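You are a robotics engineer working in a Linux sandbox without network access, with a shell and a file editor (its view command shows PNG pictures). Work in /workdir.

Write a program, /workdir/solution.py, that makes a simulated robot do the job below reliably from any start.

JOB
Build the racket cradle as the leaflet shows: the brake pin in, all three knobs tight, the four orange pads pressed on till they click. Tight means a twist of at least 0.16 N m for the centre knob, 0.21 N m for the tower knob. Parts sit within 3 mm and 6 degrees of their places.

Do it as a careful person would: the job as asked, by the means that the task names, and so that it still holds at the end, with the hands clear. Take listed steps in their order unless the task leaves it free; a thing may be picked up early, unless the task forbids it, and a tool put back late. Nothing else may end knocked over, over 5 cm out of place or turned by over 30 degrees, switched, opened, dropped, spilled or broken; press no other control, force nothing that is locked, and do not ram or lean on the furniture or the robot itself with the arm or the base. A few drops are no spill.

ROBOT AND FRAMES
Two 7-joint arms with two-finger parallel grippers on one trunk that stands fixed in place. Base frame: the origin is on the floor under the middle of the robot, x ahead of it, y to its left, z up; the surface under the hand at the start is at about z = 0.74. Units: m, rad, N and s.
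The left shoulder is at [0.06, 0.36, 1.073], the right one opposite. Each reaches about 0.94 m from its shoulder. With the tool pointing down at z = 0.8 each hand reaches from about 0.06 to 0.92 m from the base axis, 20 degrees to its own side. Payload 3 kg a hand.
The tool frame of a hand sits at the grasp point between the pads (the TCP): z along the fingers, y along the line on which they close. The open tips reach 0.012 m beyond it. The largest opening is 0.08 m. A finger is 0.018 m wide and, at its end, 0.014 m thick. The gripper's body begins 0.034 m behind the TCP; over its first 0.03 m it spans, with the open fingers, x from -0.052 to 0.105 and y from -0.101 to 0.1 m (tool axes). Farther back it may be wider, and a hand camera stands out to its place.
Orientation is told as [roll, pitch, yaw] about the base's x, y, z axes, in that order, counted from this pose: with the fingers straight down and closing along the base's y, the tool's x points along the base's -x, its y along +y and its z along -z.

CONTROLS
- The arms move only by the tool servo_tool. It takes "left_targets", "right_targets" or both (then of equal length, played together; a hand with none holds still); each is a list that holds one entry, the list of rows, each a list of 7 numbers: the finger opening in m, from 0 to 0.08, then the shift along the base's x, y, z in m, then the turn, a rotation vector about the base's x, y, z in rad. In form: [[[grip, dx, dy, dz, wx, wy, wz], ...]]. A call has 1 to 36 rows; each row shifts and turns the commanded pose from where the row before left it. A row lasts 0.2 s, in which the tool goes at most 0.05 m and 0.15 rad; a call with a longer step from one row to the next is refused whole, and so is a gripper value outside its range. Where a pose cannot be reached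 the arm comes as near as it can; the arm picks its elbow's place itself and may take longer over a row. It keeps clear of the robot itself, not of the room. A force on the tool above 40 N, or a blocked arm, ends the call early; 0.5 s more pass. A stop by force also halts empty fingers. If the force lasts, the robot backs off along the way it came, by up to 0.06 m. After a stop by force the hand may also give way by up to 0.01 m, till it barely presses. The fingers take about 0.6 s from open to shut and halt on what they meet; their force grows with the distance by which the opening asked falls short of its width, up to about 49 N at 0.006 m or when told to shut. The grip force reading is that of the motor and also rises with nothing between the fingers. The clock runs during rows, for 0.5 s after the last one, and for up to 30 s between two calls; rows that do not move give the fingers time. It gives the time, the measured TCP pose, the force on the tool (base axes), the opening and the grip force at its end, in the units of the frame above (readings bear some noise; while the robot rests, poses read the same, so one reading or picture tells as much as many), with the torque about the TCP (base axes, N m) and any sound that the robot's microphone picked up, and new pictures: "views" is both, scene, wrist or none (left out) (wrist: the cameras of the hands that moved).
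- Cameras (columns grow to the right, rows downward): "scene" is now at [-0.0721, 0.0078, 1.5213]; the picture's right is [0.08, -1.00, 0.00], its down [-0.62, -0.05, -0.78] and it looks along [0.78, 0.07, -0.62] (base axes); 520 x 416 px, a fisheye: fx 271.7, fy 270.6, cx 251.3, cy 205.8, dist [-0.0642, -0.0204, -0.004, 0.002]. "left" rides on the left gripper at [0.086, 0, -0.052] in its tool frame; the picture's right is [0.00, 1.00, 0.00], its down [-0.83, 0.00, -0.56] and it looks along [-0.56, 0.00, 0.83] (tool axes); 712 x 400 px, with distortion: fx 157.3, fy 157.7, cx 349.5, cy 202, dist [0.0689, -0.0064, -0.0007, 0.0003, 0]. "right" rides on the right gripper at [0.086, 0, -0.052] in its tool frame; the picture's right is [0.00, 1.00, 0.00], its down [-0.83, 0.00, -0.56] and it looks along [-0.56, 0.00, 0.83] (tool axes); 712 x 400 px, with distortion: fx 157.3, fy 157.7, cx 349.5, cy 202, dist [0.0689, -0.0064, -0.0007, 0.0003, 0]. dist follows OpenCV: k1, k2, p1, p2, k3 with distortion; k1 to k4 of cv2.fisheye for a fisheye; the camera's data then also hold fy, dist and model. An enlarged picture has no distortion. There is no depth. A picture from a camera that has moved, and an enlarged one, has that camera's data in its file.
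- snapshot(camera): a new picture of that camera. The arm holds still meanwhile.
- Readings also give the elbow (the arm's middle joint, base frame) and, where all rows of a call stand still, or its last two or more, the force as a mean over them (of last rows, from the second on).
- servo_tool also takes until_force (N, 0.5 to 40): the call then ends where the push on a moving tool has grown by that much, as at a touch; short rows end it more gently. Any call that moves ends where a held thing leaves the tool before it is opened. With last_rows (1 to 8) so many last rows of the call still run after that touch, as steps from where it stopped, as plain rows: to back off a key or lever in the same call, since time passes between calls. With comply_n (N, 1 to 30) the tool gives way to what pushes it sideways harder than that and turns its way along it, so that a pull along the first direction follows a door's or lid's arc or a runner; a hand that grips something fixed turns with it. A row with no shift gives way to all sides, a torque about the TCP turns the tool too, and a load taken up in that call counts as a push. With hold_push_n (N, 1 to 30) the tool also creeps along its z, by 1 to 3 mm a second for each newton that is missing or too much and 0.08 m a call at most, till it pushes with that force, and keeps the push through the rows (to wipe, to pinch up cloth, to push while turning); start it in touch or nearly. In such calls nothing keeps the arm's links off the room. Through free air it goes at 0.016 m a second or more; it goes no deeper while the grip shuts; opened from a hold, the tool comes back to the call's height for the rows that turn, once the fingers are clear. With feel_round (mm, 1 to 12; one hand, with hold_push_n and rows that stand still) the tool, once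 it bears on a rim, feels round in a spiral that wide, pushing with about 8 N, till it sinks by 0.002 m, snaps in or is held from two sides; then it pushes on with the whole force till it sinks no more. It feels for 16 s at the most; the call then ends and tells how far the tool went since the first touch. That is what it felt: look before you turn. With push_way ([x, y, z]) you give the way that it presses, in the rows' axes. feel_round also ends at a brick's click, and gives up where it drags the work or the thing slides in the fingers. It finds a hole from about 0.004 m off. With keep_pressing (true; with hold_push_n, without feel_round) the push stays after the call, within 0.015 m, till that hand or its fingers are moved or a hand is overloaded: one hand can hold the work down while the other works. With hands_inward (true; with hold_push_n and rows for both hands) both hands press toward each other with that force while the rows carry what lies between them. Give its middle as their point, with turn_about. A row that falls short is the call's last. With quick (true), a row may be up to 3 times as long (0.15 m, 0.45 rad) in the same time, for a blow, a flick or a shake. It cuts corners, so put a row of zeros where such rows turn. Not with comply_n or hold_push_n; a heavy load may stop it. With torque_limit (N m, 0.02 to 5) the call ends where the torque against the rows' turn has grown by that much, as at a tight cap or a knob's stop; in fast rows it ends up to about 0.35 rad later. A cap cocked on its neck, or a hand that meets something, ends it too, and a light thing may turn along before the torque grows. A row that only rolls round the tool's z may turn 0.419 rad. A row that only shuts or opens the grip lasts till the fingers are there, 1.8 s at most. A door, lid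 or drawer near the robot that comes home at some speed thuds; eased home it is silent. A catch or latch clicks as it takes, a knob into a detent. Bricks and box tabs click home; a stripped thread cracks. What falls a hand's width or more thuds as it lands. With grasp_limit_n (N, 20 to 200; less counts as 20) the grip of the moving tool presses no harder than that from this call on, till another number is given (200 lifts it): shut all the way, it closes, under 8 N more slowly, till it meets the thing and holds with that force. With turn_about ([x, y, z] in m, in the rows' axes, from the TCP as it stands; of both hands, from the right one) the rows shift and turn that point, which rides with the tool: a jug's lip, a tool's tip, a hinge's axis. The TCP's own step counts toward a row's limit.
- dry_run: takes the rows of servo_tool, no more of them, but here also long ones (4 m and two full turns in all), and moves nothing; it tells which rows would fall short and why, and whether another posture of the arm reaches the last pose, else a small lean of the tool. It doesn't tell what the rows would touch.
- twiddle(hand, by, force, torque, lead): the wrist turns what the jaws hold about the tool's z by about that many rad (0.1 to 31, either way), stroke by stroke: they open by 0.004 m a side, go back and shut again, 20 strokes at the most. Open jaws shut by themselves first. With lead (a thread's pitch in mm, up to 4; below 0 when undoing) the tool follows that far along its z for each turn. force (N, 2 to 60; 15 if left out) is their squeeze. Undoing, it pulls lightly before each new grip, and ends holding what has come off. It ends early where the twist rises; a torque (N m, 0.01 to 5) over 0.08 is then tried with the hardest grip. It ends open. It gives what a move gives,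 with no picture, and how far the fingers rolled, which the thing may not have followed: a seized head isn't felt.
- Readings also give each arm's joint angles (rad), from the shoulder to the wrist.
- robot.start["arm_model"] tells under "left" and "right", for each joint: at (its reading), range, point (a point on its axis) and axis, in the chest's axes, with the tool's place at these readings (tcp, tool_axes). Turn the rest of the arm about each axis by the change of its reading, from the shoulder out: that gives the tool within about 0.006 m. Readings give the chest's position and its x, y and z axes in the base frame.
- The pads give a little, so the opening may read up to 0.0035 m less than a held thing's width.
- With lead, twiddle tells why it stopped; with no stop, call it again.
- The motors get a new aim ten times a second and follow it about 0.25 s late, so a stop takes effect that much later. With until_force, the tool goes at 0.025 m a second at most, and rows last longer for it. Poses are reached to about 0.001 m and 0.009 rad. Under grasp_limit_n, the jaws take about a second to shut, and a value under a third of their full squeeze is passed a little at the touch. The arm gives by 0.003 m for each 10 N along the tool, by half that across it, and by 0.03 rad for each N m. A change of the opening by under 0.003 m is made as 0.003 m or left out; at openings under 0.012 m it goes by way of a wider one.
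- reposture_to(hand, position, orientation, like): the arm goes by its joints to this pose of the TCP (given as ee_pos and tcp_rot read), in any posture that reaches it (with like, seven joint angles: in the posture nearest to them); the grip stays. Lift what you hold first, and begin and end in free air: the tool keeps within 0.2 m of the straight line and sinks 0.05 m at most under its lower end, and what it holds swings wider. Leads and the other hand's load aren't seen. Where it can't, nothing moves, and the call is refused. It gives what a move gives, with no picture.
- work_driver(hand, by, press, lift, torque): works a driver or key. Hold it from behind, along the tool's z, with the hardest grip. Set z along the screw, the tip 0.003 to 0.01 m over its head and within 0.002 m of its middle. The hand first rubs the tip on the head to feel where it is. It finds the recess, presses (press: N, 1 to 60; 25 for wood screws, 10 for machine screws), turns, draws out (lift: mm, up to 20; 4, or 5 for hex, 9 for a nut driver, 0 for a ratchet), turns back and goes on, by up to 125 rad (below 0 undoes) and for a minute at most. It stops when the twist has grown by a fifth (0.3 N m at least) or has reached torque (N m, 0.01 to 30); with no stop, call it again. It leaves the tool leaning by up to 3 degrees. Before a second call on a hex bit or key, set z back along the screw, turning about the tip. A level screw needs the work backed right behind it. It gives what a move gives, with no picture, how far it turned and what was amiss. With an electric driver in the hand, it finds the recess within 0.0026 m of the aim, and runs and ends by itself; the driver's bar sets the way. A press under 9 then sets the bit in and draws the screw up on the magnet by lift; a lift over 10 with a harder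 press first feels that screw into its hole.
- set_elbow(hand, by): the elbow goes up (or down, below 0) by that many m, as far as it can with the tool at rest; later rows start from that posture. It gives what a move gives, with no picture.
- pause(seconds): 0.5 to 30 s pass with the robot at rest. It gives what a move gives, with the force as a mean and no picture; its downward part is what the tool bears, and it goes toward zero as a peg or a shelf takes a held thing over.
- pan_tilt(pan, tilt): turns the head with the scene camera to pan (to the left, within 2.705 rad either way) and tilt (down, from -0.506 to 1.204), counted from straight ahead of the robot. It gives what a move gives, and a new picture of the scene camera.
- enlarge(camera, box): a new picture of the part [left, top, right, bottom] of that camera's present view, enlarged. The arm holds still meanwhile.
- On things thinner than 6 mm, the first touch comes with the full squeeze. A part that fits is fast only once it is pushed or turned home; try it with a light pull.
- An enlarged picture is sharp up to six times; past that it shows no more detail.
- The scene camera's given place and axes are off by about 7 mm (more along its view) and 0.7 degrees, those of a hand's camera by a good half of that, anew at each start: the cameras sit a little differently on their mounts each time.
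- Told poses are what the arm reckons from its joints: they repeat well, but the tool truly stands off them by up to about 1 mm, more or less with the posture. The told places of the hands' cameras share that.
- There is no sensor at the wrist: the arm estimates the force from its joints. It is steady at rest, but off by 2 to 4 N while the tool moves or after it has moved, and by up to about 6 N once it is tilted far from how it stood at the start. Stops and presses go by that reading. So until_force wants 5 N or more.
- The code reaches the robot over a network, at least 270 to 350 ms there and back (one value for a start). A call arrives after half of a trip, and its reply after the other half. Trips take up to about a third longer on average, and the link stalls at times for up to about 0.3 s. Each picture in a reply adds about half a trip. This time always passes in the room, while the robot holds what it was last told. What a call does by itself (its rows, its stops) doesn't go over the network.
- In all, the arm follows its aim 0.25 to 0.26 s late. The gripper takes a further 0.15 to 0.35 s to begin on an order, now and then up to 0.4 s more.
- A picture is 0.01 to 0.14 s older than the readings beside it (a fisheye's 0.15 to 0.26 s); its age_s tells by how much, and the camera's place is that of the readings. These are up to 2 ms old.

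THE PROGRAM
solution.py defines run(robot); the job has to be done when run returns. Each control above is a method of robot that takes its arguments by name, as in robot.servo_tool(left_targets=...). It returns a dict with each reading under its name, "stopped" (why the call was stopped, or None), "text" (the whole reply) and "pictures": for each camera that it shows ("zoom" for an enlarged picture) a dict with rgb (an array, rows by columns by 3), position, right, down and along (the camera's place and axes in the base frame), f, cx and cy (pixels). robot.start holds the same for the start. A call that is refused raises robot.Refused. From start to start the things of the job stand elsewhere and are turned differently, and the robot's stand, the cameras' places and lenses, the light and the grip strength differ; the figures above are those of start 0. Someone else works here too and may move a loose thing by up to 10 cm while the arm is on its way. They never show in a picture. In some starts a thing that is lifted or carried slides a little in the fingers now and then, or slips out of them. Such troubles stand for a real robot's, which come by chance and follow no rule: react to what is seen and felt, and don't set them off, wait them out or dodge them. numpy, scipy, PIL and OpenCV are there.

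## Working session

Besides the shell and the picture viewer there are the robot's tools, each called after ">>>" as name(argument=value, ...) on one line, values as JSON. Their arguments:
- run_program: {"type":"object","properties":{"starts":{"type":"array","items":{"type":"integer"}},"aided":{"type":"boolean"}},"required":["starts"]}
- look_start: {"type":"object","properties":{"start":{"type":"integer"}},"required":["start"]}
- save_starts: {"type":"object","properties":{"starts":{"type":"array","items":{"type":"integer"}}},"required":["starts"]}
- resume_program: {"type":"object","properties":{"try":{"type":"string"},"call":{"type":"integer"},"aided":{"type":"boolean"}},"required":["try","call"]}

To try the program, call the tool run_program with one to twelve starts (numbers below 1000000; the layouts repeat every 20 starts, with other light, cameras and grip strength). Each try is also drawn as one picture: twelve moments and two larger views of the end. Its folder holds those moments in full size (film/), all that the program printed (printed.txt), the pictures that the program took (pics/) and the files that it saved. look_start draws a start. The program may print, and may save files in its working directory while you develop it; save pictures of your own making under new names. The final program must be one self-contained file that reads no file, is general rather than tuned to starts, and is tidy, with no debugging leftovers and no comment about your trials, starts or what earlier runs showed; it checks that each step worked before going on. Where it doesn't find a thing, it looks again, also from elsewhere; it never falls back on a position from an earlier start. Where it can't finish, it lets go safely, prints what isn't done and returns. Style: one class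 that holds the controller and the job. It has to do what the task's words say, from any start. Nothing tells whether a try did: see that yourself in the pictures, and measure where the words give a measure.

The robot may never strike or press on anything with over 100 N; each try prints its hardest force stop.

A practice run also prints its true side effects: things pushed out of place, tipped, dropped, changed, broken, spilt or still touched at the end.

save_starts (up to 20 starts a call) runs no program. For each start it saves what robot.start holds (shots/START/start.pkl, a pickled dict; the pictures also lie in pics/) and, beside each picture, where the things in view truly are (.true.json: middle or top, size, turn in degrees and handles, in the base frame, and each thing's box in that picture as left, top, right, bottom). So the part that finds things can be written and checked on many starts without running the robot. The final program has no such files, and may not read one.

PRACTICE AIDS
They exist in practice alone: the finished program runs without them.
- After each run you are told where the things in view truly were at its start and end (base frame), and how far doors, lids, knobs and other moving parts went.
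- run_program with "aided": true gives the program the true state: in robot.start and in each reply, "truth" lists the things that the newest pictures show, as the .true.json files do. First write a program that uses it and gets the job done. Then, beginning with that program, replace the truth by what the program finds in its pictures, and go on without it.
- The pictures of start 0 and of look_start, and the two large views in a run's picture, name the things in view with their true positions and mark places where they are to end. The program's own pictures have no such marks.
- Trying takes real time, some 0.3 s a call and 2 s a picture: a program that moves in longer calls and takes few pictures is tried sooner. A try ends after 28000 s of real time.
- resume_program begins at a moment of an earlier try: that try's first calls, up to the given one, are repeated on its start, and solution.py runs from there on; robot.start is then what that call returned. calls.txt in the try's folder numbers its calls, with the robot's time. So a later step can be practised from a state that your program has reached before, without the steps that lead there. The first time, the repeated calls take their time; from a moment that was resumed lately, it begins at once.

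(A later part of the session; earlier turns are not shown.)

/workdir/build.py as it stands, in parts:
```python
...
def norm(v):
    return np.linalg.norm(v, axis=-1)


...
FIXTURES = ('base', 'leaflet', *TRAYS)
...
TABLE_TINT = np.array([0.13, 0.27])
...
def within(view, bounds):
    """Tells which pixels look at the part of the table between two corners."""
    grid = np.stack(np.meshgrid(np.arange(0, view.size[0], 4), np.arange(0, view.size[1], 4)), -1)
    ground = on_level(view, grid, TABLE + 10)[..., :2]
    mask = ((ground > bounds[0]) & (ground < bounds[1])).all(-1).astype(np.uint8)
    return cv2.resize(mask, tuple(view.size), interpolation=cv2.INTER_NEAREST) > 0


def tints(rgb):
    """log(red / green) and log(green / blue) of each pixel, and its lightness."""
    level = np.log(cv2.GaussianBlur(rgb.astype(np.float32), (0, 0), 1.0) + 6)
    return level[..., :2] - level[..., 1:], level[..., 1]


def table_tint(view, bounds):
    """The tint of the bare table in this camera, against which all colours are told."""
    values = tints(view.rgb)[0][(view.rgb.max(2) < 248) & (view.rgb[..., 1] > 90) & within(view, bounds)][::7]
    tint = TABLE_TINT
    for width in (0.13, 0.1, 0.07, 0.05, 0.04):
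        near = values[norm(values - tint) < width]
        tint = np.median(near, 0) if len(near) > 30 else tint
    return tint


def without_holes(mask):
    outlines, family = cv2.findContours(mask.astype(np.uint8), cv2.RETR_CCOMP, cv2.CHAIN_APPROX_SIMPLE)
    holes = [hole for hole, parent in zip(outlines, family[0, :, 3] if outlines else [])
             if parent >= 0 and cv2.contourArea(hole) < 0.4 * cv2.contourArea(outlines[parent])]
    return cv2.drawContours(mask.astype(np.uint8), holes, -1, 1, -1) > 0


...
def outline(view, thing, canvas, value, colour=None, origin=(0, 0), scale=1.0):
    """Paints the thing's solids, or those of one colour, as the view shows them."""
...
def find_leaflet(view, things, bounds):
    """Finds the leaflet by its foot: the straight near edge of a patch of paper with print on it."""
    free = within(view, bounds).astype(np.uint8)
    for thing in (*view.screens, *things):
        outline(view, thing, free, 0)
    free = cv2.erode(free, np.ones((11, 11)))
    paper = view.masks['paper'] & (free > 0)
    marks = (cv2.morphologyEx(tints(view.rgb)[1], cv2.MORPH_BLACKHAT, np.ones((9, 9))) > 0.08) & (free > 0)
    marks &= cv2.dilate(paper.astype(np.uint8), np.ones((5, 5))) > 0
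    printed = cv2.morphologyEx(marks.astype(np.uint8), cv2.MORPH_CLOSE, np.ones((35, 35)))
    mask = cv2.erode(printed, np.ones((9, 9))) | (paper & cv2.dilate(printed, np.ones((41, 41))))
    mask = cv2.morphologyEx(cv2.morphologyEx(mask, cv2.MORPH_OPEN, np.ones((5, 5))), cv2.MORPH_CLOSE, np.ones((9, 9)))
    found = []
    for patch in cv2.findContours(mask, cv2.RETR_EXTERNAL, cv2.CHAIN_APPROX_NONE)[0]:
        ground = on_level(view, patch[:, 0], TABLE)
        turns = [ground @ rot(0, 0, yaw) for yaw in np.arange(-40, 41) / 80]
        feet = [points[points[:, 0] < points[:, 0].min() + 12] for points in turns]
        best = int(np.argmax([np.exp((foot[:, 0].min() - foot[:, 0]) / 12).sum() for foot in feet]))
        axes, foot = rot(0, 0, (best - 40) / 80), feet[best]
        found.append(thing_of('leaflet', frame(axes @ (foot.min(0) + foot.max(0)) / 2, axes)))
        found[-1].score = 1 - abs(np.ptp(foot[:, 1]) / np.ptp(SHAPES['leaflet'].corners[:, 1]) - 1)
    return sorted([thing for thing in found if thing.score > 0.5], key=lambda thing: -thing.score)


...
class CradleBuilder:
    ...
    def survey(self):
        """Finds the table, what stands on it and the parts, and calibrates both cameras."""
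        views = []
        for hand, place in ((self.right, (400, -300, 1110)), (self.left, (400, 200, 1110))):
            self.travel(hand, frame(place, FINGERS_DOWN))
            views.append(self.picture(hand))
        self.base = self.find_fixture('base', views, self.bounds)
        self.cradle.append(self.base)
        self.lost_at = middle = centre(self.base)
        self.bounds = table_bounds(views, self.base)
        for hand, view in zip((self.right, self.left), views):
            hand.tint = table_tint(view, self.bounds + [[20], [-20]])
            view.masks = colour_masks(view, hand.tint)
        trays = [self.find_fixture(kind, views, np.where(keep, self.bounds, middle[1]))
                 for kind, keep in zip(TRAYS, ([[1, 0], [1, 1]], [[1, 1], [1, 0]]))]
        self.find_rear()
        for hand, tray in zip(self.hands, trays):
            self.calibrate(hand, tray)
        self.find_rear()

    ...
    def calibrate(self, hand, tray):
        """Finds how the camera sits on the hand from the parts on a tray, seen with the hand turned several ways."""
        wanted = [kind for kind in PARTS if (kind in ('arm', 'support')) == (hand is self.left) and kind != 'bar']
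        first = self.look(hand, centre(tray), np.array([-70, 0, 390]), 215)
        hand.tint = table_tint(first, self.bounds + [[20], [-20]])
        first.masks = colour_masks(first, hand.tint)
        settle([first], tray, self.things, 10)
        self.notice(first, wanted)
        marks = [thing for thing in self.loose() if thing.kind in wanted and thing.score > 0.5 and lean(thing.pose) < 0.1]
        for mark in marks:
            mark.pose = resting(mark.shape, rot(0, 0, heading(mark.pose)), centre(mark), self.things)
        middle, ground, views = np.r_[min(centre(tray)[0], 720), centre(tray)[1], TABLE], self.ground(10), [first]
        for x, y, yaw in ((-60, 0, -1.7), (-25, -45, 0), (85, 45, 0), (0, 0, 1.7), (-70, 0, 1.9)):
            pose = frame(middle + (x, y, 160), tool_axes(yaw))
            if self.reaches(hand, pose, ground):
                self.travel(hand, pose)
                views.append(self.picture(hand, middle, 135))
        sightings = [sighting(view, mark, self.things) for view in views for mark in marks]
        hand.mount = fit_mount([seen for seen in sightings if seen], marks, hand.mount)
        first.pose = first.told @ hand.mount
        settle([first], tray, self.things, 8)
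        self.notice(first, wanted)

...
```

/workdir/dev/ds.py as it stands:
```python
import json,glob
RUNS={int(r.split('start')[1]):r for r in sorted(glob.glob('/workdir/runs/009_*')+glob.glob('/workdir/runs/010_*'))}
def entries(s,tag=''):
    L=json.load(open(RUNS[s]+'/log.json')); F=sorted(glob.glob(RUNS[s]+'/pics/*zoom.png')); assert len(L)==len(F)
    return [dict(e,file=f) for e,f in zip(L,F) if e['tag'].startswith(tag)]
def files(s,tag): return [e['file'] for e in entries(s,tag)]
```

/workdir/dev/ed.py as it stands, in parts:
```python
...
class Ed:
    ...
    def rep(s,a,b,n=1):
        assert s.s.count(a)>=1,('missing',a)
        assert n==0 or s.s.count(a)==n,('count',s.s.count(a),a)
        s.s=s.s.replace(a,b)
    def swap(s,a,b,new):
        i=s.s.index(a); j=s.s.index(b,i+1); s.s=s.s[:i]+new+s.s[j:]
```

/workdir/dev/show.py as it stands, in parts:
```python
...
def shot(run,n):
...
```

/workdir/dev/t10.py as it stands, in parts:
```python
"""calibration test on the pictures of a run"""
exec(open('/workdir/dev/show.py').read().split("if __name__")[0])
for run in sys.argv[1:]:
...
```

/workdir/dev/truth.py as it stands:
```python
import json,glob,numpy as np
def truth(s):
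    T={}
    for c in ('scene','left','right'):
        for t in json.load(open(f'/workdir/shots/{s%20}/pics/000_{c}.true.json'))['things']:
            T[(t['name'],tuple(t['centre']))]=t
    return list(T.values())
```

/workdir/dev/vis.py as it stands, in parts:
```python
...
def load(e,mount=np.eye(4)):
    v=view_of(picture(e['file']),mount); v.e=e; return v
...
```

```bash
cd /workdir; sed -n 272,325p src/f_job.py; echo ......; sed -n 808,836p src/f_job.py
```

```text
                best = (cost + rise / 60, shifted(tool, rise * UP))
        return best[1]

    def hand_near(self, point):
        return min(self.hands, key=lambda hand: norm((point - hand.chain.points[1])[:2]) - 120 * (hand is self.busy))

    def of(self, kind):
        return [thing for thing in self.things if thing.kind == kind]

    def loose(self, kind=None):
        return [thing for thing in self.things if thing.kind in PARTS and not thing.carrier and kind in (None, thing.kind)]

    def without(self, *gone):
        return [thing for thing in self.things if not any(thing is other for other in gone)]

    def notice(self, view, wanted=PARTS):
        """Follows the loose parts that the view shows, and looks for those that are not where they were."""
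        for thing in self.loose():
            others = self.without(thing)
            if shown_share(view, thing, others) > 0.75:
                trials = [copied(thing), copied(thing)]
                slide(view, trials[1], 10, others)
                for trial in trials:
                    refine([view], trial, [4, 4, 0.4, 0.003, 0.003, 0.1], reaches_for(view, trial, 2.5), others)
                best = max(trials, key=lambda trial: rate([view], trial, others))
                thing.score, thing.pose = best.score, best.pose if best.score > SURE else thing.pose
        for least, kind in itertools.product((0.62, SURE), PARTS):
            doubtful = [thing for thing in self.loose(kind) if thing.score < SURE]
            if len(self.of(kind)) - len(doubtful) < SHAPES[kind].count and (kind in wanted or least > SURE):
                known = self.without(*(thing for thing in self.loose() if thing.score < SURE))
                self.things += detect(view, kind, known, self.bounds + [[-20], [20]], least)
                ranked = sorted(self.loose(kind), key=lambda thing: thing.score)
                self.things = self.without(*ranked[:max(0, len(self.of(kind)) - SHAPES[kind].count)])

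    def overlook(self, point, offset=(-70, 0, 390), wanted=PARTS):
        view = self.look(self.hand_near(point), np.r_[point[:2], TABLE + 10], np.array(offset), 215)
        self.notice(view, wanted)
        return view

    def search(self, kind):
        """Looks for the missing parts of a kind, where one was lost and on the trays; for the last one, everywhere."""
        middle = centre(self.base)
        places = [self.lost_at] + [centre(tray) for tray in self.things if tray.kind in TRAYS]
        places += [middle + (x, y, 0) for y in (0, -280, 280, -560, 520) for x in (-60, 220)]
        looks = itertools.product([(-70, 0, 340), (0, 110, 260), (0, -110, 260)], places)
        for index, (offset, place) in enumerate([*looks, (None, None)]):
            doubtful = sum(thing.score < SURE for thing in self.loose(kind))
            if len(self.of(kind)) - doubtful == SHAPES[kind].count or index > 2 and len(self.loose(kind)) > doubtful:
                return
            if offset and (place[:2] > self.bounds[0] - 50).all() and (place[:2] < self.bounds[1]).all():
                self.overlook(place, offset, [kind])
        raise LookupError(f'no {kind} is to be seen on the table')

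    def inspect(self, hand, part):
......
        raise RuntimeError(f'the {hand.held.kind} does not go on')

    def aim_at(self, hand, carrier, point, hover):
        """Measures the carrier with the hand as it will stand over the point, but drawn aside so that the point shows."""
        ground, points = self.ground(10), self.outline_points(hand)
        back, aside = unit(cross(hover[:3, 1], UP)), unit(hover[:3, 1] * (1, 1, 0))
        screens = [Record(shape=hand_shape(self.width(hand)), pose=np.eye(4)), copied(hand.held, pose=hand.grasp)]
        options = []
        for by, side, up in itertools.product((65, 30, 0, -40), (0, -45, 45, -90, 90), (15, 60)):
            pose = shifted(hover, by * back + side * aside + up * UP)
            pose = shifted(pose, np.clip(10 + overlap(ground, apply(pose, points)), 0, 100) * UP)
            view = Record(**vars(hand.lens), pose=pose @ hand.camera,
                          screens=[copied(screen, pose=pose @ screen.pose) for screen in screens])
            shown = apply(carrier.pose, visible_edges(view, carrier, self.things)[:, :3])
            way = unit(point - view.pose[:3, 3])
            worth = np.exp(-norm(shown - point) / 40).sum() * (way @ view.pose[:3, 2] > 0.78) * way[2] ** 2
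            options.append((-worth / (1 + norm((pose - hover)[:3, 3]) / 150), pose))
        pose = next((pose for _, pose in sorted(options, key=lambda option: option[0])
                     if self.reaches(hand, pose, ground)), hover)
        for _ in range(2):
            try:
                self.travel(hand, pose)
            except RuntimeError:
                hand.barred += [hover] if hand.held else []
                raise
            before = carrier.pose
            if self.track(self.picture(hand, point - 15 * UP, 110 if carrier is self.base else 60), carrier, 2):
                return
            self.find_cradle(hand)
```

```bash
cd /workdir; cat src/b_models.py; cat dev/show.py dev/st.py dev/appendix.py; ls runs | tail -32 | tr '\n' ' '
```

```text
# ------------------------------------------------------------------------------------------ models

UPRIGHT = np.eye(3)
UPSIDE_DOWN = rot(HALF_TURN, 0, 0)
ON_SIDE = rot(QUARTER_TURN, 0, 0)
ON_END = rot(0, QUARTER_TURN, 0)


def base_shape():
    solids = [box('green', (-100, 100), (-60, 60), (0, 21.5), edges='hs', pitch=8),
              column('green', 23.6, 21.5, 40, edges='h'),
              box('yellow', (42, 68), (-13, 13), (21.5, 47), edges='hs'),
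              column('metal', 8, 40, 58.7, edges='s'), column('metal', 8, 58.7, 60, tip=6.7, edges='f'),
              column('metal', 4, 60, 78, edges='s', pitch=1.5), column('metal', 4, 78, 79, tip=3, edges='h')]
    return body(solids, [rim(4.7, 47, (55, 0))], colour='green', count=1, rests=[(UPRIGHT, 2 * np.pi)])


def ring_shape():
    return body([column('white', 23, 0, 9)], [rim(8.55, 9), rim(8.55, 0, facing=-1)], colour='white', count=1,
                rests=[(UPRIGHT, 0), (ON_SIDE, HALF_TURN)])


def bar_shape():
    solids = [box('grey', (-180, 180), (-22.5, 22.5), (0, 12), edges='hs', pitch=8)]
    for side in (-1, 1):
        for x, radius, top, chamfer in ((160, 4, 101, 1), (138, 3, 84, 1.4)):
            solids += [column('metal', radius, 12, top - chamfer, (side * x, 0), edges='s'),
                       column('metal', radius, top - chamfer, top, (side * x, 0), radius - chamfer, edges='h')]
    return body(solids, [rim(8.6, 12), rim(4.9, 12, (55, 0)), rim(4.9, 12, (-55, 0))], colour='grey', count=1,
                rests=[(UPRIGHT, HALF_TURN), (ON_SIDE, 2 * np.pi)])


def pin_shape():
    solids = [column('metal', 2.45, 0, 1.5, tip=4, edges='f'), column('metal', 4, 1.5, 39, edges='s', pitch=2),
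              column('yellow', 9, 39, 57, pitch=2)]
    leaning = [(rot(angle, 0, 0), 2 * np.pi) for angle in (0.4, 0.7, 1.0, QUARTER_TURN)]
    return body(solids, colour='yellow', count=1, rests=[(UPRIGHT, 0), *leaning, (UPSIDE_DOWN, 0)])


def knob_shape(colour, radius, count):
    radii = radius - 1.2 * np.maximum(np.cos(np.arange(64) * np.pi / 4), 0) ** 1.5
    outline = circle(radii, count=64)
    solids = [column(colour, 0.6 * radius, 0, 4, edges='f'), prism(colour, outline, 4, 16.8, edges='f'),
              prism(colour, outline, 16.8, 18, circle(radii - 0.8, count=64), edges='fh')]
    return body(solids, [rim(5.7, 18, count=32), rim(4.05, 18, count=32), rim(4.05, 0, facing=-1)], colour=colour,
                count=count, rests=[(UPRIGHT, np.pi / 4), (UPSIDE_DOWN, np.pi / 4), (ON_SIDE, 2 * np.pi)])


def block_shape():
    rims = [rim(4.7, z, (x, 0), facing) for x in (-11, 11) for z, facing in ((50, 1), (0, -1))]
    return body([box('green', (-23, 23), (-16, 16), (0, 50))], rims, colour='green', count=2,
                rests=[(UPRIGHT, HALF_TURN), (ON_SIDE, HALF_TURN), (ON_END, HALF_TURN)])


def arm_shape():
    leg = np.array([(-10, 20), (-55.4, 92.5), (-64.2, 99.3), (-75.2, 94.4), (-76.2, 84.5), (-34, 20)])
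    solids = [box('blue', (-34, 14), (-20, 20), (0, 10), pitch=2.5)]
    for side in (-1, 1):
        at = (-66.4, side * 88.5)
        solids += [prism('blue', (leg * (1, side))[::side], 0, 10, edges='fh', pitch=5),
                   column('metal', 5.9, 10, 40.6, at, edges='hs'), column('metal', 3.4, 40.6, 54.6, at, edges='s'),
                   column('metal', 3.4, 54.6, 56, at, 2.1, edges='h')]
    rims = [rim(radius, z, (x, 0), facing) for radius, x in ((4.5, 0), (3.5, -22)) for z, facing in ((10, 1), (0, -1))]
    return body(solids, rims, colour='blue', count=2,
                rests=[(UPRIGHT, 2 * np.pi), (rot(0, 2.6, 0), 2 * np.pi), (rot(0, -1.65, 0), 2 * np.pi)])


def support_shape():
    solids = [box('black', (-55, 14), (-13, 13), (0, 12)), box('black', (-54.5, -46), (-8.6, 8.6), (12, 53.5)),
              box('metal', (-46, -44.2), (-8, 8), (35.3, 51.6))]
    rims = [rim(radius, z, (x, 0), facing) for radius, x in ((4.5, 0), (3.5, -22)) for z, facing in ((12, 1), (0, -1))]
    rests = [UPRIGHT, ON_SIDE, ON_SIDE.T, ON_END.T, rot(0, 2.52, 0)]
    return body(solids, rims, colour='black', count=2, rests=[(rest, 2 * np.pi) for rest in rests])


def pad_shape():
    solids = [column('orange', 12, 0, 8, pitch=2), column('orange', 12, 8, 13, tip=8.5, edges='s', pitch=2),
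              column('orange', 8.5, 13, 18, tip=12, edges='s', pitch=2), column('orange', 12, 18, 26, edges='fs', pitch=2),
              column('orange', 12, 26, 27, tip=11, edges='fh')]
    return body(solids, [rim(3.9, 0, facing=-1, count=32)], colour='orange', count=4,
                rests=[(UPRIGHT, 0), (UPSIDE_DOWN, 0), (ON_SIDE, 2 * np.pi)])


def tray_shape(half, *extras):
    solids = [box('wood', (-154, 154), (-half, half), (0, 8), edges='h', pitch=10), *extras]
    solids += [box('wood', x, (-half, half), (0, 12), edges='h', pitch=10) for x in ((-160, -154), (154, 160))]
    return body(solids, colour='wood', count=1, rests=[(UPRIGHT, 0)])


def leaflet_shape():
    """The leaflet stands like a tent; its ridge runs along y."""
    foot = np.array([(0, -210), (200, -210), (200, 210), (0, 210)], float)
    tent = prism('paper', foot, 0, 280, foot * (0.01, 1) + (99, 0), edges='fs', pitch=12)
    return body([tent], colour='paper', count=1, rests=[])


def hand_shape(opening):
    """The fingers and the lower end of the palm, in the tool frame."""
    def patch(x, y0, y1, side=1, out=0):
        return (np.array([(-x, y0), (x, y0), (x, y1), (-x, y1)]) + (0, out))[::side] * (1, side)

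    solids = [prism('hand', patch(31, -102, 102), -60, -36, patch(21, -101, 101), edges='')]
    for side in (-1, 1):
        finger = side, opening / 2
        solids += [prism('hand', patch(9, 0, 14.2, *finger), -7, 10, edges=''),
                   prism('hand', patch(10.5, 9, 26.5, *finger), -25, -7, patch(9, 6, 14.2, *finger), edges=''),
                   prism('hand', patch(10.5, 9, 26.5, *finger), -37, -25, edges='')]
    return Record(solids=solids, middle=np.zeros(3), radius=1000.0)


SHAPES = {'base': base_shape(), 'left tray': tray_shape(110), 'leaflet': leaflet_shape(), 'bar': bar_shape(),
          'right tray': tray_shape(105, box('wood', (99, 125), (-78, -52), (8, 38))),
          'arm': arm_shape(), 'block': block_shape(), 'support': support_shape(), 'ring': ring_shape(),
          'centre knob': knob_shape('red', 19, 1), 'tower knob': knob_shape('black', 16, 2),
          'pad': pad_shape(), 'pin': pin_shape()}
TRAYS = ('left tray', 'right tray')
FIXTURES = ('base', 'leaflet', *TRAYS)
PARTS = ('bar', 'arm', 'block', 'centre knob', 'pad', 'tower knob', 'support', 'ring', 'pin')


def thing_of(kind, pose):
    return Record(kind=kind, shape=SHAPES[kind], pose=pose, carrier=None, seat=None, score=0.0)


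def copied(thing, **changes):
    return Record(**{**vars(thing), **changes})


"""show.py run n1 n2 ... [raw] : overlays of the program's belief after each of these pictures -> /tmp/a.png"""
import sys,pickle
exec(open('/workdir/dev/vis.py').read())
def shot(run,n):
    d=glob.glob('/workdir/runs/'+run)[0]; S=pickle.load(open(d+'/shots.pkl','rb')); F=sorted(glob.glob(d+'/pics/*zoom.png'),key=lambda f:int(f.split('/')[-1].split('_')[0]))
    F=F[len(F)-len(S):] if len(F)>len(S) else F
    e=S[n]; v=view_of(picture(F[n]),e['mount']); v.e=e; v.masks=colour_masks(v,e['tint'])
    v.screens=[Record(kind='hand',shape=hand_shape(e['width']),pose=e['tool'])]
    v.things=[]
    for k,p,s,c in e['things']:
        t=thing_of(k,p); t.score=s; t.carrier=c or None; v.things.append(t)
    v.held=[thing_of(k,p) for k,p in e['held']]
    return v
if __name__=='__main__':
    run=sys.argv[1]; ims=[]; ns=[a for a in sys.argv[2:] if a[0].isdigit()]
    ns=[i for a in ns for i in (range(int(a.split('-')[0]),int(a.split('-')[1])+1) if '-' in a else [int(a)])]
    for n in ns:
        v=shot(run,n); im=overlay(v,[] if 'raw' in sys.argv else v.things+v.held,scale=2 if len(ns)==1 else 1,label='label' in sys.argv)
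        for c,w in (((0,0,0),3),((255,255,255),1)): cv2.putText(im,'%d %s'%(n,v.e['tag']),(4,14),0,.5,c,w)
        ims.append(im)
    grid(ims,'/tmp/a.png',cols=1 if len(ns)==1 else 2 if len(ns)<7 else 3,scale=1 if len(ns)<7 else .7)
"""offline: load a pickled state into a builder with a fake robot: c=state('014_start0',80)"""
exec(open('/workdir/dev/t12.py').read().split("if __name__")[0])
exec(open('/workdir/dev/appendix.py').read().split('def draw')[0].replace("open('log.txt', 'w')","sys.stdout"))
def state(run,call):
    R=Fake(int(run.split('start')[1])%20); c=CradleBuilder(R); vars(c).update(pickle.load(open('/workdir/runs/%s/state_%04d.pkl'%(run,call),'rb')))
    for t in c.things: t.shape=SHAPES[t.kind]
    for h in c.hands: R.q[h.name]=c.joints(h); R.ch[h.name]=h.chain
    return c


# ---- development appendix (not part of the final program)
import functools, os, pickle, time, traceback
STOP_AFTER = None
LOG = open('log.txt', 'w')
DEPTH = [0]


def say(*a):
    print('  ' * DEPTH[0] + ' '.join(str(x) for x in a), file=LOG, flush=True)


def ps(T):
    R = T[:3, :3]
    return '(%.1f %.1f %.1f | yaw %.1f lean %.1f)' % (*T[:3, 3], np.degrees(np.arctan2(R[1, 0], R[0, 0])), np.degrees(lean(T)))


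def ts(T):
    R = T[:3, :3]
    return '(%.1f %.1f %.1f | yaw %.1f slant %.1f)' % (*T[:3, 3], np.degrees(np.arctan2(-R[0, 1], R[1, 1])), np.degrees(slant(T)))


def short(x):
    if isinstance(x, Record):
        if hasattr(x, 'chain'): return x.name
        if hasattr(x, 'kind'): return '%s%s s%.2f' % (x.kind, ps(x.pose), getattr(x, 'score', 0))
        if hasattr(x, 'grip'): return 'plan[%s c%.2f take%s w%d o%d early%.1f seat%s]' % (x.hand.name, x.cost, ts(x.grip.tool), x.grip.width, x.grip.opening, x.early, ps(x.seat))
        return 'rec'
    if isinstance(x, np.ndarray):
        return (ts(x) if x[2, 2] < -0.3 else ps(x)) if x.shape == (4, 4) else str(np.round(x, 1).tolist()) if x.size < 7 else 'arr%s' % (x.shape,)
    if isinstance(x, (float, np.floating)): return '%.2f' % x
    if isinstance(x, (list, tuple)): return '[' + ', '.join(short(y) for y in x[:5]) + ']'
    if callable(x): return 'fn'
    return str(x)


def draw(v, things, scale=1):
    im = np.ascontiguousarray((255 * (v.rgb / 255) ** .75).astype(np.uint8)[:, :, ::-1])
    for t in things:
        E = visible_edges(v, t, things)
        if not len(E): continue
        m = match_edges(v, t.pose, E, 2)
        for u, w, d in zip(m.pixels, m.weight, m.miss):
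            cv2.circle(im, tuple(int(x) for x in u * 16), 14, (255, 255, 0) if w > .2 and abs(d) < 1.2 else (255, 0, 255), -1, cv2.LINE_AA, 4)
    return im


class Dev(CradleBuilder):
    count = 0
    pending = None
    usual = set('clock|chest position|chest axes|head pan, tilt'.split('|')) | {a + b for a in ('left_', 'right_') for b in 'ee_pos|tcp_rot|force|torque|gripper_width|grip_force|joint angles|elbow'.split('|')}
    shots = []

    def __init__(self, robot):
        if robot.start['clock'] > 1:
            self.robot, self.readings = robot, dict(robot.start)
        else:
            super().__init__(robot)

    def flush(self):
        if self.pending:
            v, tag = self.pending
            held = [copied(h.held, pose=v.screens[0].pose @ h.grasp) for h in self.hands if h.held and h.name == v.hand]
            rec = dict(n=v.n, tag=tag, hand=v.hand, mount=inverse(v.told) @ v.pose, tool=v.screens[0].pose, width=v.width, tint=v.tint, call=v.call, truth=v.truth,
                       things=[(t.kind, t.pose.copy(), t.score, bool(t.carrier)) for t in self.things], held=[(t.kind, t.pose) for t in held], bounds=self.bounds)
            self.shots.append(rec)
            pickle.dump(self.shots, open('shots.pkl', 'wb'))
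            self.pending = None

    def call(self, control, **a):
        self.flush()
        Dev.count += 1
        try:
            r = super().call(control, **a)
        except Exception as e:
            say('#%d' % Dev.count, control, 'REFUSED', e)
            raise
        self.last = r
        if control != 'enlarge':
            n = a.get('hand') or ('left' if 'left_targets' in a else 'right')
            h = self.left if n == 'left' else self.right
            rows = a.get(n + '_targets', [[]])[0]
            opts = {k: v for k, v in a.items() if not k.endswith('targets') and k not in ('hand', 'like', 'position', 'orientation')}
            extra = [l for l in r['text'].split('\n') if l.strip() and (l.split(':')[0] not in self.usual) and not l.startswith(('truth', 'stopped')) and 'joints allow' not in l and 'mean force' not in l and 'stops so far' not in l and not l.startswith('hardest press')]
            say('#%d t%.0f' % (Dev.count, r['clock']), control[:7], n[0], len(rows), opts or '', ts(self.tool(h)), 'w%.1f' % self.width(h),
                'F%s' % np.round(r[n + '_force']).astype(int).tolist(), 'Tz%.2f' % r[n + '_torque'][2], 'q3 %.2f ey%.0f' % (r[n + '_joint angles'][2], r[n + '_elbow'][1] * 1000), (r['stopped'] or '').replace('the force on the tool changed by as much as was asked', 'TOUCH').split('; the commanded')[0], ' | '.join(extra)[:400])
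        return r

    def picture(self, hand, *a, **k):
        v = super().picture(hand, *a, **k)
        v.n, v.hand, v.width, v.tint, v.call, v.truth = len(self.shots), hand.name, self.width(hand), hand.tint, Dev.count, self.last.get('truth')
        tag = '/'.join(f.name for f in traceback.extract_stack() if f.name not in ('wrapped', 'picture', 'run', 'build', 'look', 'mount') and 'solution' in f.filename)
        self.pending = v, tag
        say('#%d picture %d' % (Dev.count, v.n), tag)
        if v.truth:
            now = {(t['name'].split()[-1], tuple(np.round(np.array(t['centre']) * 1000).astype(int).tolist()), int(t['yaw']), int(t['tilt'])) for t in v.truth if 'centre' in t}
            if getattr(Dev, 'truths', None) and now - Dev.truths: say('TRUE', '; '.join('%s %s y%d t%d' % t for t in now - Dev.truths))
            Dev.truths = getattr(Dev, 'truths', set()) | now
        return v

    def mount(self, kind, *a, **k):
        self.flush()
        n = sum(bool(t.carrier) for t in self.things)
        state = {k: v for k, v in vars(self).items() if k not in ('robot', 'last', 'pending')}
        state['readings'] = {k: v for k, v in self.readings.items() if k not in ('pictures', 'truth')}
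        pickle.dump(state, open('state_%04d.pkl' % Dev.count, 'wb'))
        say('=== STEP', n, kind, 'resume at call', Dev.count, 'cpu %.0f' % time.process_time())
        if STOP_AFTER is not None and n >= STOP_AFTER:
            raise LookupError('dev stop')
        return super().mount(kind, *a, **k)

    def survey(self):
        if self.robot.start['clock'] > 1:
            import glob
            def miss(f):
                r = pickle.load(open(f, 'rb'))['readings']
                return sum(np.abs(np.subtract(r[k], self.robot.start[k])).sum() for k in ('left_joint angles', 'right_joint angles')) + abs(r['clock'] - self.robot.start['clock']) / 1000
            RESUME = min(glob.glob('/workdir/runs/*_%s/state_*.pkl' % os.getcwd().split('_')[-1])[::-1], key=miss)
            say('resumed from', RESUME, miss(RESUME))
            vars(self).update(pickle.load(open(RESUME, 'rb')))
            self.readings.update(self.robot.start)
            Dev.count = int(RESUME[-8:-4])
            for t in self.things: t.shape = SHAPES[t.kind]
            for h in self.hands: h.bias = getattr(h, 'bias', np.zeros(3))
            self.clicks = 0
            for t in self.things:
                if t.kind in TIPPING and t.carrier and getattr(t, 'seat', None) is None:
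                    x = np.sign(apply(inverse(t.carrier.pose), t.pose[:3, 3])[0])
                    t.seat = frame((160 * x, 0, 62 if t.kind == 'arm' else 72), rot(0, 0, 0 if x > 0 else np.pi))
            for t in self.of('tower knob'):
                if t.carrier: self.flatten(t)
            return
        super().survey()
        for h in self.hands: say('mount', h.name, np.round(h.mount[:3, 3], 2), np.round(rotvec(h.mount[:3, :3]) * 1000, 1), h.tint)
        say('bounds', self.bounds.round().tolist())
        for t in self.things: say('  found', short(t))


def traced(name):
    f = getattr(Dev, name)

    @functools.wraps(f)
    def wrapped(self, *a, **k):
        say('>', name, *[short(x) for x in a])
        DEPTH[0] += 1
        t = time.process_time()
        try:
            r = f(self, *a, **k)
        except Exception as e:
            say('!', type(e).__name__, e)
            raise
        finally:
            DEPTH[0] -= 1
        after = [short(x) for x in a if isinstance(x, Record) and hasattr(x, 'kind')] if name in AFTER else []
        if name == 'measure_grasp': after = [ps(self.tool(a[0]) @ a[0].grasp), 'in tool', np.round(a[0].grasp[:3, 3], 2), np.round(np.degrees(rotvec(a[0].grasp[:3, :3] @ FINGERS_DOWN)), 1)]
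        if name == 'gauge_grasp': after = ['bias', np.round(a[0].bias, 2), 'in tool', np.round(a[0].grasp[:3, 3], 2)]
        if r is not None or after or time.process_time() - t > 1:
            say('<', name, '' if r is None else short(r), *after, 'cpu %.1f' % (time.process_time() - t) if time.process_time() - t > 1 else '')
        return r
    setattr(Dev, name, wrapped)


AFTER = ('inspect', 'track', 'height_over', 'take')
QUIET = set('assemble attempt foreseen touches outlets plan viewpoint access cost_of in_reach free_places withdraw arrive draw_up check_hold has_room reaches legs route swing_to call tool joints width play move feel_down lift jaws ground posture_for outline_points routes picture hand_near of loose without effort new_hand carry_along steps build travel look flush survey free_spots'.split())
for _name in [n for n in dir(CradleBuilder) if not n.startswith('_') and n not in QUIET and callable(getattr(CradleBuilder, n)) and not isinstance(vars(CradleBuilder).get(n), staticmethod)]:
    traced(_name)


def run(robot):
    dev = Dev(robot)
    try:
        dev.build()
    except Exception:
        say(traceback.format_exc())
        print(traceback.format_exc()[-700:])
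    dev.flush()
    for t in dev.things: say('  end', short(t))
    import resource
    print('calls', Dev.count, 'clock %.0f' % dev.readings['clock'], 'cpu %.0f' % time.process_time(), 'MB', resource.getrusage(0).ru_maxrss // 1000)
024_start15 024_start16 024_start17 024_start18 024_start19 024_start9 025_start13 025_start14 025_start16 025_start9 026_start16 027_start1 027_start10 027_start11 027_start12 027_start13 027_start15 027_start17 027_start18 027_start19 028_start12 028_start13 029_start20 029_start21 029_start22 029_start23 029_start24 029_start25 029_start26 029_start33 029_start35 029_start37 
```

```bash
cd /workdir; export OMP_NUM_THREADS=1 OPENBLAS_NUM_THREADS=1; cat dev/vis.py | head -60; cat > dev/t20.py <<'EOF'
exec(open('/workdir/dev/show.py').read().split("if __name__")[0])
def tint2(view,bounds,things):
    bare = within(view, bounds).astype(np.uint8)
    for thing in (*view.screens, *things):
        outline(view, thing, bare, 0)
    bare = cv2.erode(bare, np.ones((9, 9))) > 0
    ok = bare & (view.rgb.max(2) < 248) & (view.rgb[..., 1] > 90)
    values = tints(view.rgb)[0][ok][::7]
    if len(values)<30: return None,0,0
    tint=np.median(values,0)
    for width in (0.1, 0.07, 0.05, 0.04):
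        near = values[norm(values - tint) < width]
        tint = np.median(near, 0) if len(near) > 30 else tint
    return tint, ok.sum()/bare.sum(), len(near)/len(values)
for d in sorted(glob.glob('/workdir/runs/02[5-9]_start*')):
    run=d.split('/')[-1]
    try: S=pickle.load(open(d+'/shots.pkl','rb'))
    except Exception as e: continue
    if not S or S[0]['tag'].split('/')[-1]!='survey': continue
    out=run+' '
    firsts={}
    for e in S[:30]:
        if e['tag'].endswith('calibrate') and e['hand'] not in firsts: firsts[e['hand']]=e['n']
    for hand,n0 in (('right',0),('left',1)):
        v0=shot(run,n0); v=shot(run,firsts[hand]); b=v.e['bounds']+[[20],[-20]]
        fx=[t for t in v.things if t.kind in FIXTURES or t.kind=='bar']
        t0,a0,b0=tint2(v0,b,fx); t1,a1,b1=tint2(v,b,fx)
        final=[e['tint'] for e in S if e['hand']==hand][-1]
        out+='| %s old0 %s new0 %s (%.2f %.2f) old %s new %s (%.2f %.2f) '%(hand[0],table_tint(v0,b).round(2),t0.round(2),a0,b0,final.round(2),None if t1 is None else t1.round(2),a1,b1)
    print(out.replace('0.','.'))
EOF
python dev/t20.py
```

```text
"""offline helpers: loads src pieces, data set views, truth things, overlays"""
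import sys,glob,json,time
sys.path.insert(0,'/workdir/dev')
exec(compile(''.join(open(f).read() for f in sorted(glob.glob('/workdir/src/*.py'))),'/workdir/build.py','exec'))
open('/workdir/build.py','w').write(''.join(open(f).read() for f in sorted(glob.glob('/workdir/src/*.py'))))
from ds import *
from truth import truth
NAME={'cradle base':'base','thrust ring':'ring','turntable bar':'bar','brake pin':'pin','tower block':'block','shoulder arm':'arm','head support':'support','centre knob':'centre knob','tower knob':'tower knob','shoulder pad':'pad'}
def picture(f):
    j=json.load(open(f.replace('.png','.json'))); j['rgb']=np.ascontiguousarray(cv2.imread(f)[:,:,::-1]); return j
def load(e,mount=np.eye(4)):
    v=view_of(picture(e['file']),mount); v.e=e; return v
def true_things(s,flat=True):
    out=[]
    for t in truth(s):
        if t['name'] not in NAME or (flat and t['tilt']>1): continue
        k=NAME[t['name']]; R=rot(0,0,np.radians(t['yaw'])); c=np.array(t['centre'])*1e3; p=c-R@SHAPES[k].middle
        p[2]=740 if p[2]<744 else 748
        th=thing_of(k,frame(p,R)); th.true=t; out.append(th)
    return out
def overlay(v,things,scale=1,label=False,gamma=.75):
    im=np.ascontiguousarray(cv2.resize((255*(v.rgb/255)**gamma).astype(np.uint8),None,fx=scale,fy=scale,interpolation=cv2.INTER_CUBIC)[:,:,::-1])
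    for t in things:
        E=visible_edges(v,t,things)
        if not len(E): continue
        m=match_edges(v,t.pose,E,2)
        for u,w,d in zip(m.pixels,m.weight,m.miss):
            cv2.circle(im,tuple(int(x) for x in ((u+.5)*scale-.5)*16),14,(255,255,0) if w>.2 and abs(d)<1.2 else (255,0,255),-1,cv2.LINE_AA,4)
        if label:
            u=project(v,centre(t))*scale; cv2.putText(im,t.kind[:7]+(' %.2f'%t.score if hasattr(t,'score') else ''),(int(u[0])+8,int(u[1])),0,.42,(0,0,0),3); cv2.putText(im,t.kind[:7]+(' %.2f'%t.score if hasattr(t,'score') else ''),(int(u[0])+8,int(u[1])),0,.42,(255,255,255),1)
    return im
def grid(ims,out,cols=2,scale=1):
    ims=list(ims); h=max(i.shape[0] for i in ims); w=max(i.shape[1] for i in ims)
    ims=[cv2.copyMakeBorder(i,0,h-i.shape[0],0,w-i.shape[1],0) for i in ims]
    while len(ims)%cols: ims.append(ims[0]*0)
    cv2.imwrite(out,cv2.resize(np.vstack([np.hstack(ims[i:i+cols]) for i in range(0,len(ims),cols)]),None,fx=scale,fy=scale,interpolation=cv2.INTER_AREA))
def prep(e,tint=None,m=np.eye(4)):
    v=load(e,m); v.tint=TABLE_TINT if tint is None else tint; v.masks=colour_masks(v,v.tint)
    v.screens=[Record(kind='hand',shape=hand_shape(e['width']*1e3),pose=np.array(e['tool']))]; return vTraceback (most recent call last):
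  File "/workdir/dev/t20.py", line 25, in <module>
    v0=shot(run,n0); v=shot(run,firsts[hand]); b=v.e['bounds']+[[20],[-20]]
  File "<string>", line 7, in shot
IndexError: list index out of range
```

```bash
cd /workdir; export OMP_NUM_THREADS=1 OPENBLAS_NUM_THREADS=1; for d in runs/02[5-9]_start*; do echo -n "$(basename $d):$(ls $d/pics 2>/dev/null | wc -l) "; done; echo; df -h /workdir | tail -1; sed -i 's/    if not S or S\[0\]/    if len(glob.glob(d+"\/pics\/*zoom.png"))<len(S): continue\n    if not S or S[0]/' dev/t20.py; python dev/t20.py
```

```text
025_start13:0 025_start14:0 025_start16:0 025_start9:0 026_start16:26 027_start1:210 027_start10:338 027_start11:312 027_start12:318 027_start13:330 027_start15:322 027_start17:188 027_start18:350 027_start19:332 028_start12:80 028_start13:86 029_start20:408 029_start21:292 029_start22:296 029_start23:240 029_start24:316 029_start25:338 029_start26:290 029_start33:330 029_start35:136 029_start37:344 
/dev/vda        252G  3.9G   78G   5% /
027_start1 | r old0 [.14 .27] new0 [.14 .27] (.90 .84) old [.13 .26] new [.13 .26] (.98 .90) | l old0 [.13 .28] new0 [.13 .28] (.79 .89) old [.13 .29] new [.13 .29] (.91 .74) 
027_start10 | r old0 [.14 .32] new0 [.14 .32] (.90 .89) old [.13 .3 ] new [.13 .3 ] (.98 .97) | l old0 [.11 .3 ] new0 [.11 .3 ] (.91 .94) old [.11 .29] new [.11 .29] (.80 .82) 
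027_start11 | r old0 [.11 .25] new0 [.11 .25] (.77 .92) old [.11 .24] new [.11 .24] (.61 .99) | l old0 [.1  .24] new0 [.1  .25] (.53 .91) old [.11 .26] new [.11 .27] (.70 .95) 
027_start12 | r old0 [.09 .25] new0 [.09 .25] (.49 .86) old [.09 .24] new [.09 .24] (.71 .98) | l old0 [.12 .27] new0 [.12 .27] (.90 .89) old [.12 .27] new [.12 .27] (.91 .77) 
027_start13 | r old0 [.11 .26] new0 [.11 .27] (.32 .72) old [.11 .26] new [.11 .26] (.09 .93) | l old0 [.07 .24] new0 [.07 .24] (.40 .88) old [.08 .25] new [.08 .26] (.79 .78) 
027_start15 | r old0 [.12 .25] new0 [.12 .25] (.90 .93) old [.12 .24] new [.12 .24] (.98 .97) | l old0 [.13 .28] new0 [.13 .28] (.92 .93) old [.13 .28] new [.13 .28] (.86 .89) 
027_start17 | r old0 [.12 .25] new0 [.12 .25] (.82 .76) old [.11 .24] new [.11 .24] (.77 .96) | l old0 [.13 .29] new0 [.13 .29] (.30 .79) old [.12 .29] new [.12 .29] (.69 .82) 
027_start18 | r old0 [.15 .3 ] new0 [.15 .3 ] (.90 .90) old [.15 .29] new [.15 .29] (.86 .98) | l old0 [.18 .32] new0 [.18 .32] (.91 .85) old [.19 .34] new [.19 .35] (.89 .79) 
027_start19 | r old0 [.15 .3 ] new0 [.15 .3 ] (.91 .93) old [.15 .3 ] new [.15 .3 ] (.98 .97) | l old0 [.18 .32] new0 [.18 .32] (.87 .96) old [.18 .31] new [.18 .31] (.80 .89) 
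028_start12 | r old0 [.09 .25] new0 [.09 .25] (.49 .85) old [.09 .24] new [.09 .24] (.71 .98) | l old0 [.12 .27] new0 [.12 .27] (.90 .89) old [.12 .27] new [.12 .27] (.91 .77) 
028_start13 | r old0 [.11 .26] new0 [.11 .27] (.32 .73) old [.11 .26] new [.11 .26] (.12 .99) | l old0 [.07 .24] new0 [.07 .24] (.40 .89) old [.08 .25] new [.08 .25] (.79 .79) 
029_start20 | r old0 [.02 .2 ] new0 [.02 .2 ] (.93 .89) old [.02 .19] new [.02 .19] (.99 .99) | l old0 [.09 .24] new0 [.09 .24] (.94 .86) old [.09 .25] new [.09 .26] (.88 .93) 
029_start21 | r old0 [.11 .25] new0 [.11 .25] (.86 .94) old [.11 .24] new [.11 .24] (.97 .97) | l old0 [.17 .29] new0 [.17 .3 ] (.57 .94) old [.17 .29] new [.17 .29] (.85 .90) 
029_start22 | r old0 [.16 .3 ] new0 [.16 .3 ] (.91 .90) old [.16 .28] new [.16 .28] (.98 .95) | l old0 [.15 .28] new0 [.15 .28] (.92 .91) old [.16 .3 ] new [.16 .31] (.91 .76) 
029_start23 | r old0 [.14 .29] new0 [.14 .29] (.75 .91) old [.14 .29] new [.14 .29] (.53 .98) | l old0 [.09 .21] new0 [.09 .22] (.66 .94) old [.09 .22] new [.09 .22] (.58 .97) 
029_start24 | r old0 [.14 .28] new0 [.14 .28] (.83 .95) old [.14 .27] new [.14 .27] (.97 .97) | l old0 [.15 .32] new0 [.15 .32] (.93 .93) old [.15 .31] new [.15 .31] (.83 .82) 
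029_start25 | r old0 [.18 .26] new0 [.18 .26] (.87 .94) old [.18 .26] new [.18 .26] (.81 .99) | l old0 [.12 .26] new0 [.11 .26] (.91 .95) old [.11 .26] new [.11 .26] (.72 .93) 
029_start26 | r old0 [.1  .25] new0 [.1  .25] (.92 .87) old [.1  .24] new [.1  .24] (.99 .99) | l old0 [.12 .25] new0 [.12 .25] (.92 .82) old [.12 .26] new [.12 .26] (.90 .80) 
029_start33 | r old0 [.1  .15] new0 [.1  .15] (.90 .96) old [.1  .14] new [.1  .14] (.99 .98) | l old0 [.1 .2] new0 [.1  .21] (.80 .96) old [.11 .22] new [.11 .22] (.89 .80) 
029_start35 | r old0 [.19 .38] new0 [-.   .2] (.88 .97) old [.18 .34] new [-.    .19] (.98 .97) | l old0 [.05 .22] new0 [.05 .22] (.90 .97) old [.05 .22] new [.05 .22] (.85 .95) 
029_start37 | r old0 [.07 .21] new0 [.07 .21] (.72 .99) old [.07 .21] new [.07 .21] (.98 .99) | l old0 [.   .19] new0 [.   .19] (.44 .99) old [.   .18] new [.   .18] (.40 1.00) 
```

```bash
cd /workdir; export OMP_NUM_THREADS=1 OPENBLAS_NUM_THREADS=1; cat dev/ed.py; python - <<'EOF'
exec(open('/workdir/dev/ed.py').read())
with Ed('d_finding') as e:
    e.swap('def table_tint(view, bounds):','def without_holes(mask):','''def bare_table(view, bounds, things):
    """Tells which pixels look at the table within the bounds, well clear of all known things."""
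    bare = within(view, bounds).astype(np.uint8)
    for thing in (*view.screens, *things):
        outline(view, thing, bare, 0)
    return cv2.erode(bare, np.ones((11, 11))) > 0


def table_tint(view, bounds, things):
    """The tint of the bare table in this camera, against which all colours are told."""
    usable = bare_table(view, bounds + [[20], [-20]], things) & (view.rgb.max(2) < 248) & (view.rgb[..., 1] > 90)
    values = tints(view.rgb)[0][usable][::5]
    tint = np.percentile(values, 40, axis=0) if len(values) > 100 else TABLE_TINT
    for width in (0.1, 0.07, 0.05, 0.04):
        near = values[norm(values - tint) < width]
        tint = np.median(near, 0) if len(near) > 30 else tint
    return tint


''')
    e.rep('''    free = within(view, bounds).astype(np.uint8)
    for thing in (*view.screens, *things):
        outline(view, thing, free, 0)
    free = cv2.erode(free, np.ones((11, 11)))
    paper = view.masks['paper'] & (free > 0)
    marks = (cv2.morphologyEx(tints(view.rgb)[1], cv2.MORPH_BLACKHAT, np.ones((9, 9))) > 0.08) & (free > 0)
''','''    free = bare_table(view, bounds, things)
    paper = view.masks['paper'] & free
    marks = (cv2.morphologyEx(tints(view.rgb)[1], cv2.MORPH_BLACKHAT, np.ones((9, 9))) > 0.08) & free
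''')
with Ed('f_job') as e:
    e.rep("table_tint(view, self.bounds + [[20], [-20]])","table_tint(view, self.bounds, self.things)")
    e.rep("table_tint(first, self.bounds + [[20], [-20]])","table_tint(first, self.bounds, self.things)")
EOF
cat > dev/t20.py <<'EOF'
exec(open('/workdir/dev/show.py').read().split("if __name__")[0])
for d in sorted(glob.glob('/workdir/runs/02[79]_start*')):
    run=d.split('/')[-1]
    S=pickle.load(open(d+'/shots.pkl','rb'))
    out=run+' '
    firsts={}
    for e in S[:30]:
        if e['tag'].endswith('calibrate') and e['hand'] not in firsts: firsts[e['hand']]=e['n']
    for hand,n0 in (('right',0),('left',1)):
        v0=shot(run,n0); v=shot(run,firsts[hand]); b=v.e['bounds']
        fx=[t for t in v.things if t.kind in FIXTURES or t.kind=='bar']; base=[t for t in fx if t.kind=='base']
        a=table_tint(v0,b,base); v0.rgb=np.clip(v0.rgb*1.12,0,255).astype(np.uint8); c=table_tint(v0,b,base)
        out+='| %s %s bright %s cal %s '%(hand[0],a.round(2),c.round(2),table_tint(v,b,fx).round(2))
    print(out.replace('0.','.'))
EOF
python dev/t20.py
```

```text
"""tiny edit helpers: with Ed('f_job') as e: e.rep(old,new); e.swap(start,end,new)"""
class Ed:
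    def __init__(s,n): s.p='/workdir/'+(n if '.' in n else 'src/'+n+'.py')
    def __enter__(s): s.s=open(s.p).read(); return s
    def __exit__(s,t,*a):
        if t is None: open(s.p,'w').write(s.s)
    def rep(s,a,b,n=1):
        assert s.s.count(a)>=1,('missing',a)
        assert n==0 or s.s.count(a)==n,('count',s.s.count(a),a)
        s.s=s.s.replace(a,b)
    def swap(s,a,b,new):
        i=s.s.index(a); j=s.s.index(b,i+1); s.s=s.s[:i]+new+s.s[j:]
027_start1 | r [.14 .27] bright [.15 .3 ] cal [.13 .26] | l [.13 .28] bright [.14 .31] cal [.13 .29] 
027_start10 | r [.14 .32] bright [.14 .32] cal [.13 .3 ] | l [.11 .3 ] bright [.11 .3 ] cal [.11 .29] 
027_start11 | r [.11 .25] bright [.12 .25] cal [.11 .24] | l [.1  .24] bright [.1  .26] cal [.11 .27] 
027_start12 | r [.09 .25] bright [.09 .27] cal [.09 .24] | l [.12 .28] bright [.12 .29] cal [.12 .27] 
027_start13 | r [.11 .26] bright [.11 .27] cal [.11 .26] | l [.07 .24] bright [.07 .24] cal [.08 .26] 
027_start15 | r [.12 .25] bright [.13 .25] cal [.12 .24] | l [.13 .28] bright [.14 .29] cal [.13 .28] 
027_start17 | r [.12 .25] bright [.12 .25] cal [.11 .24] | l [.13 .29] bright [.13 .29] cal [.12 .29] 
027_start18 | r [.15 .3 ] bright [.15 .31] cal [.15 .29] | l [.18 .32] bright [.18 .33] cal [.19 .35] 
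027_start19 | r [.15 .3 ] bright [.15 .31] cal [.15 .3 ] | l [.18 .32] bright [.19 .32] cal [.18 .31] 
029_start20 | r [.02 .2 ] bright [.02 .2 ] cal [.02 .19] | l [.09 .24] bright [.09 .24] cal [.09 .26] 
029_start21 | r [.11 .25] bright [.11 .25] cal [.11 .24] | l [.17 .29] bright [.17 .31] cal [.17 .29] 
029_start22 | r [.16 .3 ] bright [.17 .3 ] cal [.16 .28] | l [.15 .28] bright [.15 .29] cal [.16 .31] 
029_start23 | r [.14 .29] bright [.15 .29] cal [.14 .29] | l [.09 .22] bright [.09 .22] cal [.09 .22] 
029_start24 | r [.14 .28] bright [.14 .29] cal [.14 .27] | l [.15 .32] bright [.16 .32] cal [.15 .31] 
029_start25 | r [.18 .26] bright [.18 .26] cal [.18 .26] | l [.11 .26] bright [.12 .26] cal [.11 .26] 
029_start26 | r [.1  .25] bright [.11 .25] cal [.1  .24] | l [.12 .25] bright [.12 .25] cal [.12 .26] 
029_start33 | r [.1  .15] bright [.1  .16] cal [.1  .14] | l [.1 .2] bright [.1  .21] cal [.11 .22] 
029_start35 | r [-.    .21] bright [-.    .21] cal [-.    .19] | l [.05 .22] bright [.05 .22] cal [.05 .22] 
029_start37 | r [.07 .22] bright [.07 .22] cal [.07 .21] | l [.   .19] bright [.   .19] cal [.   .18] 
```

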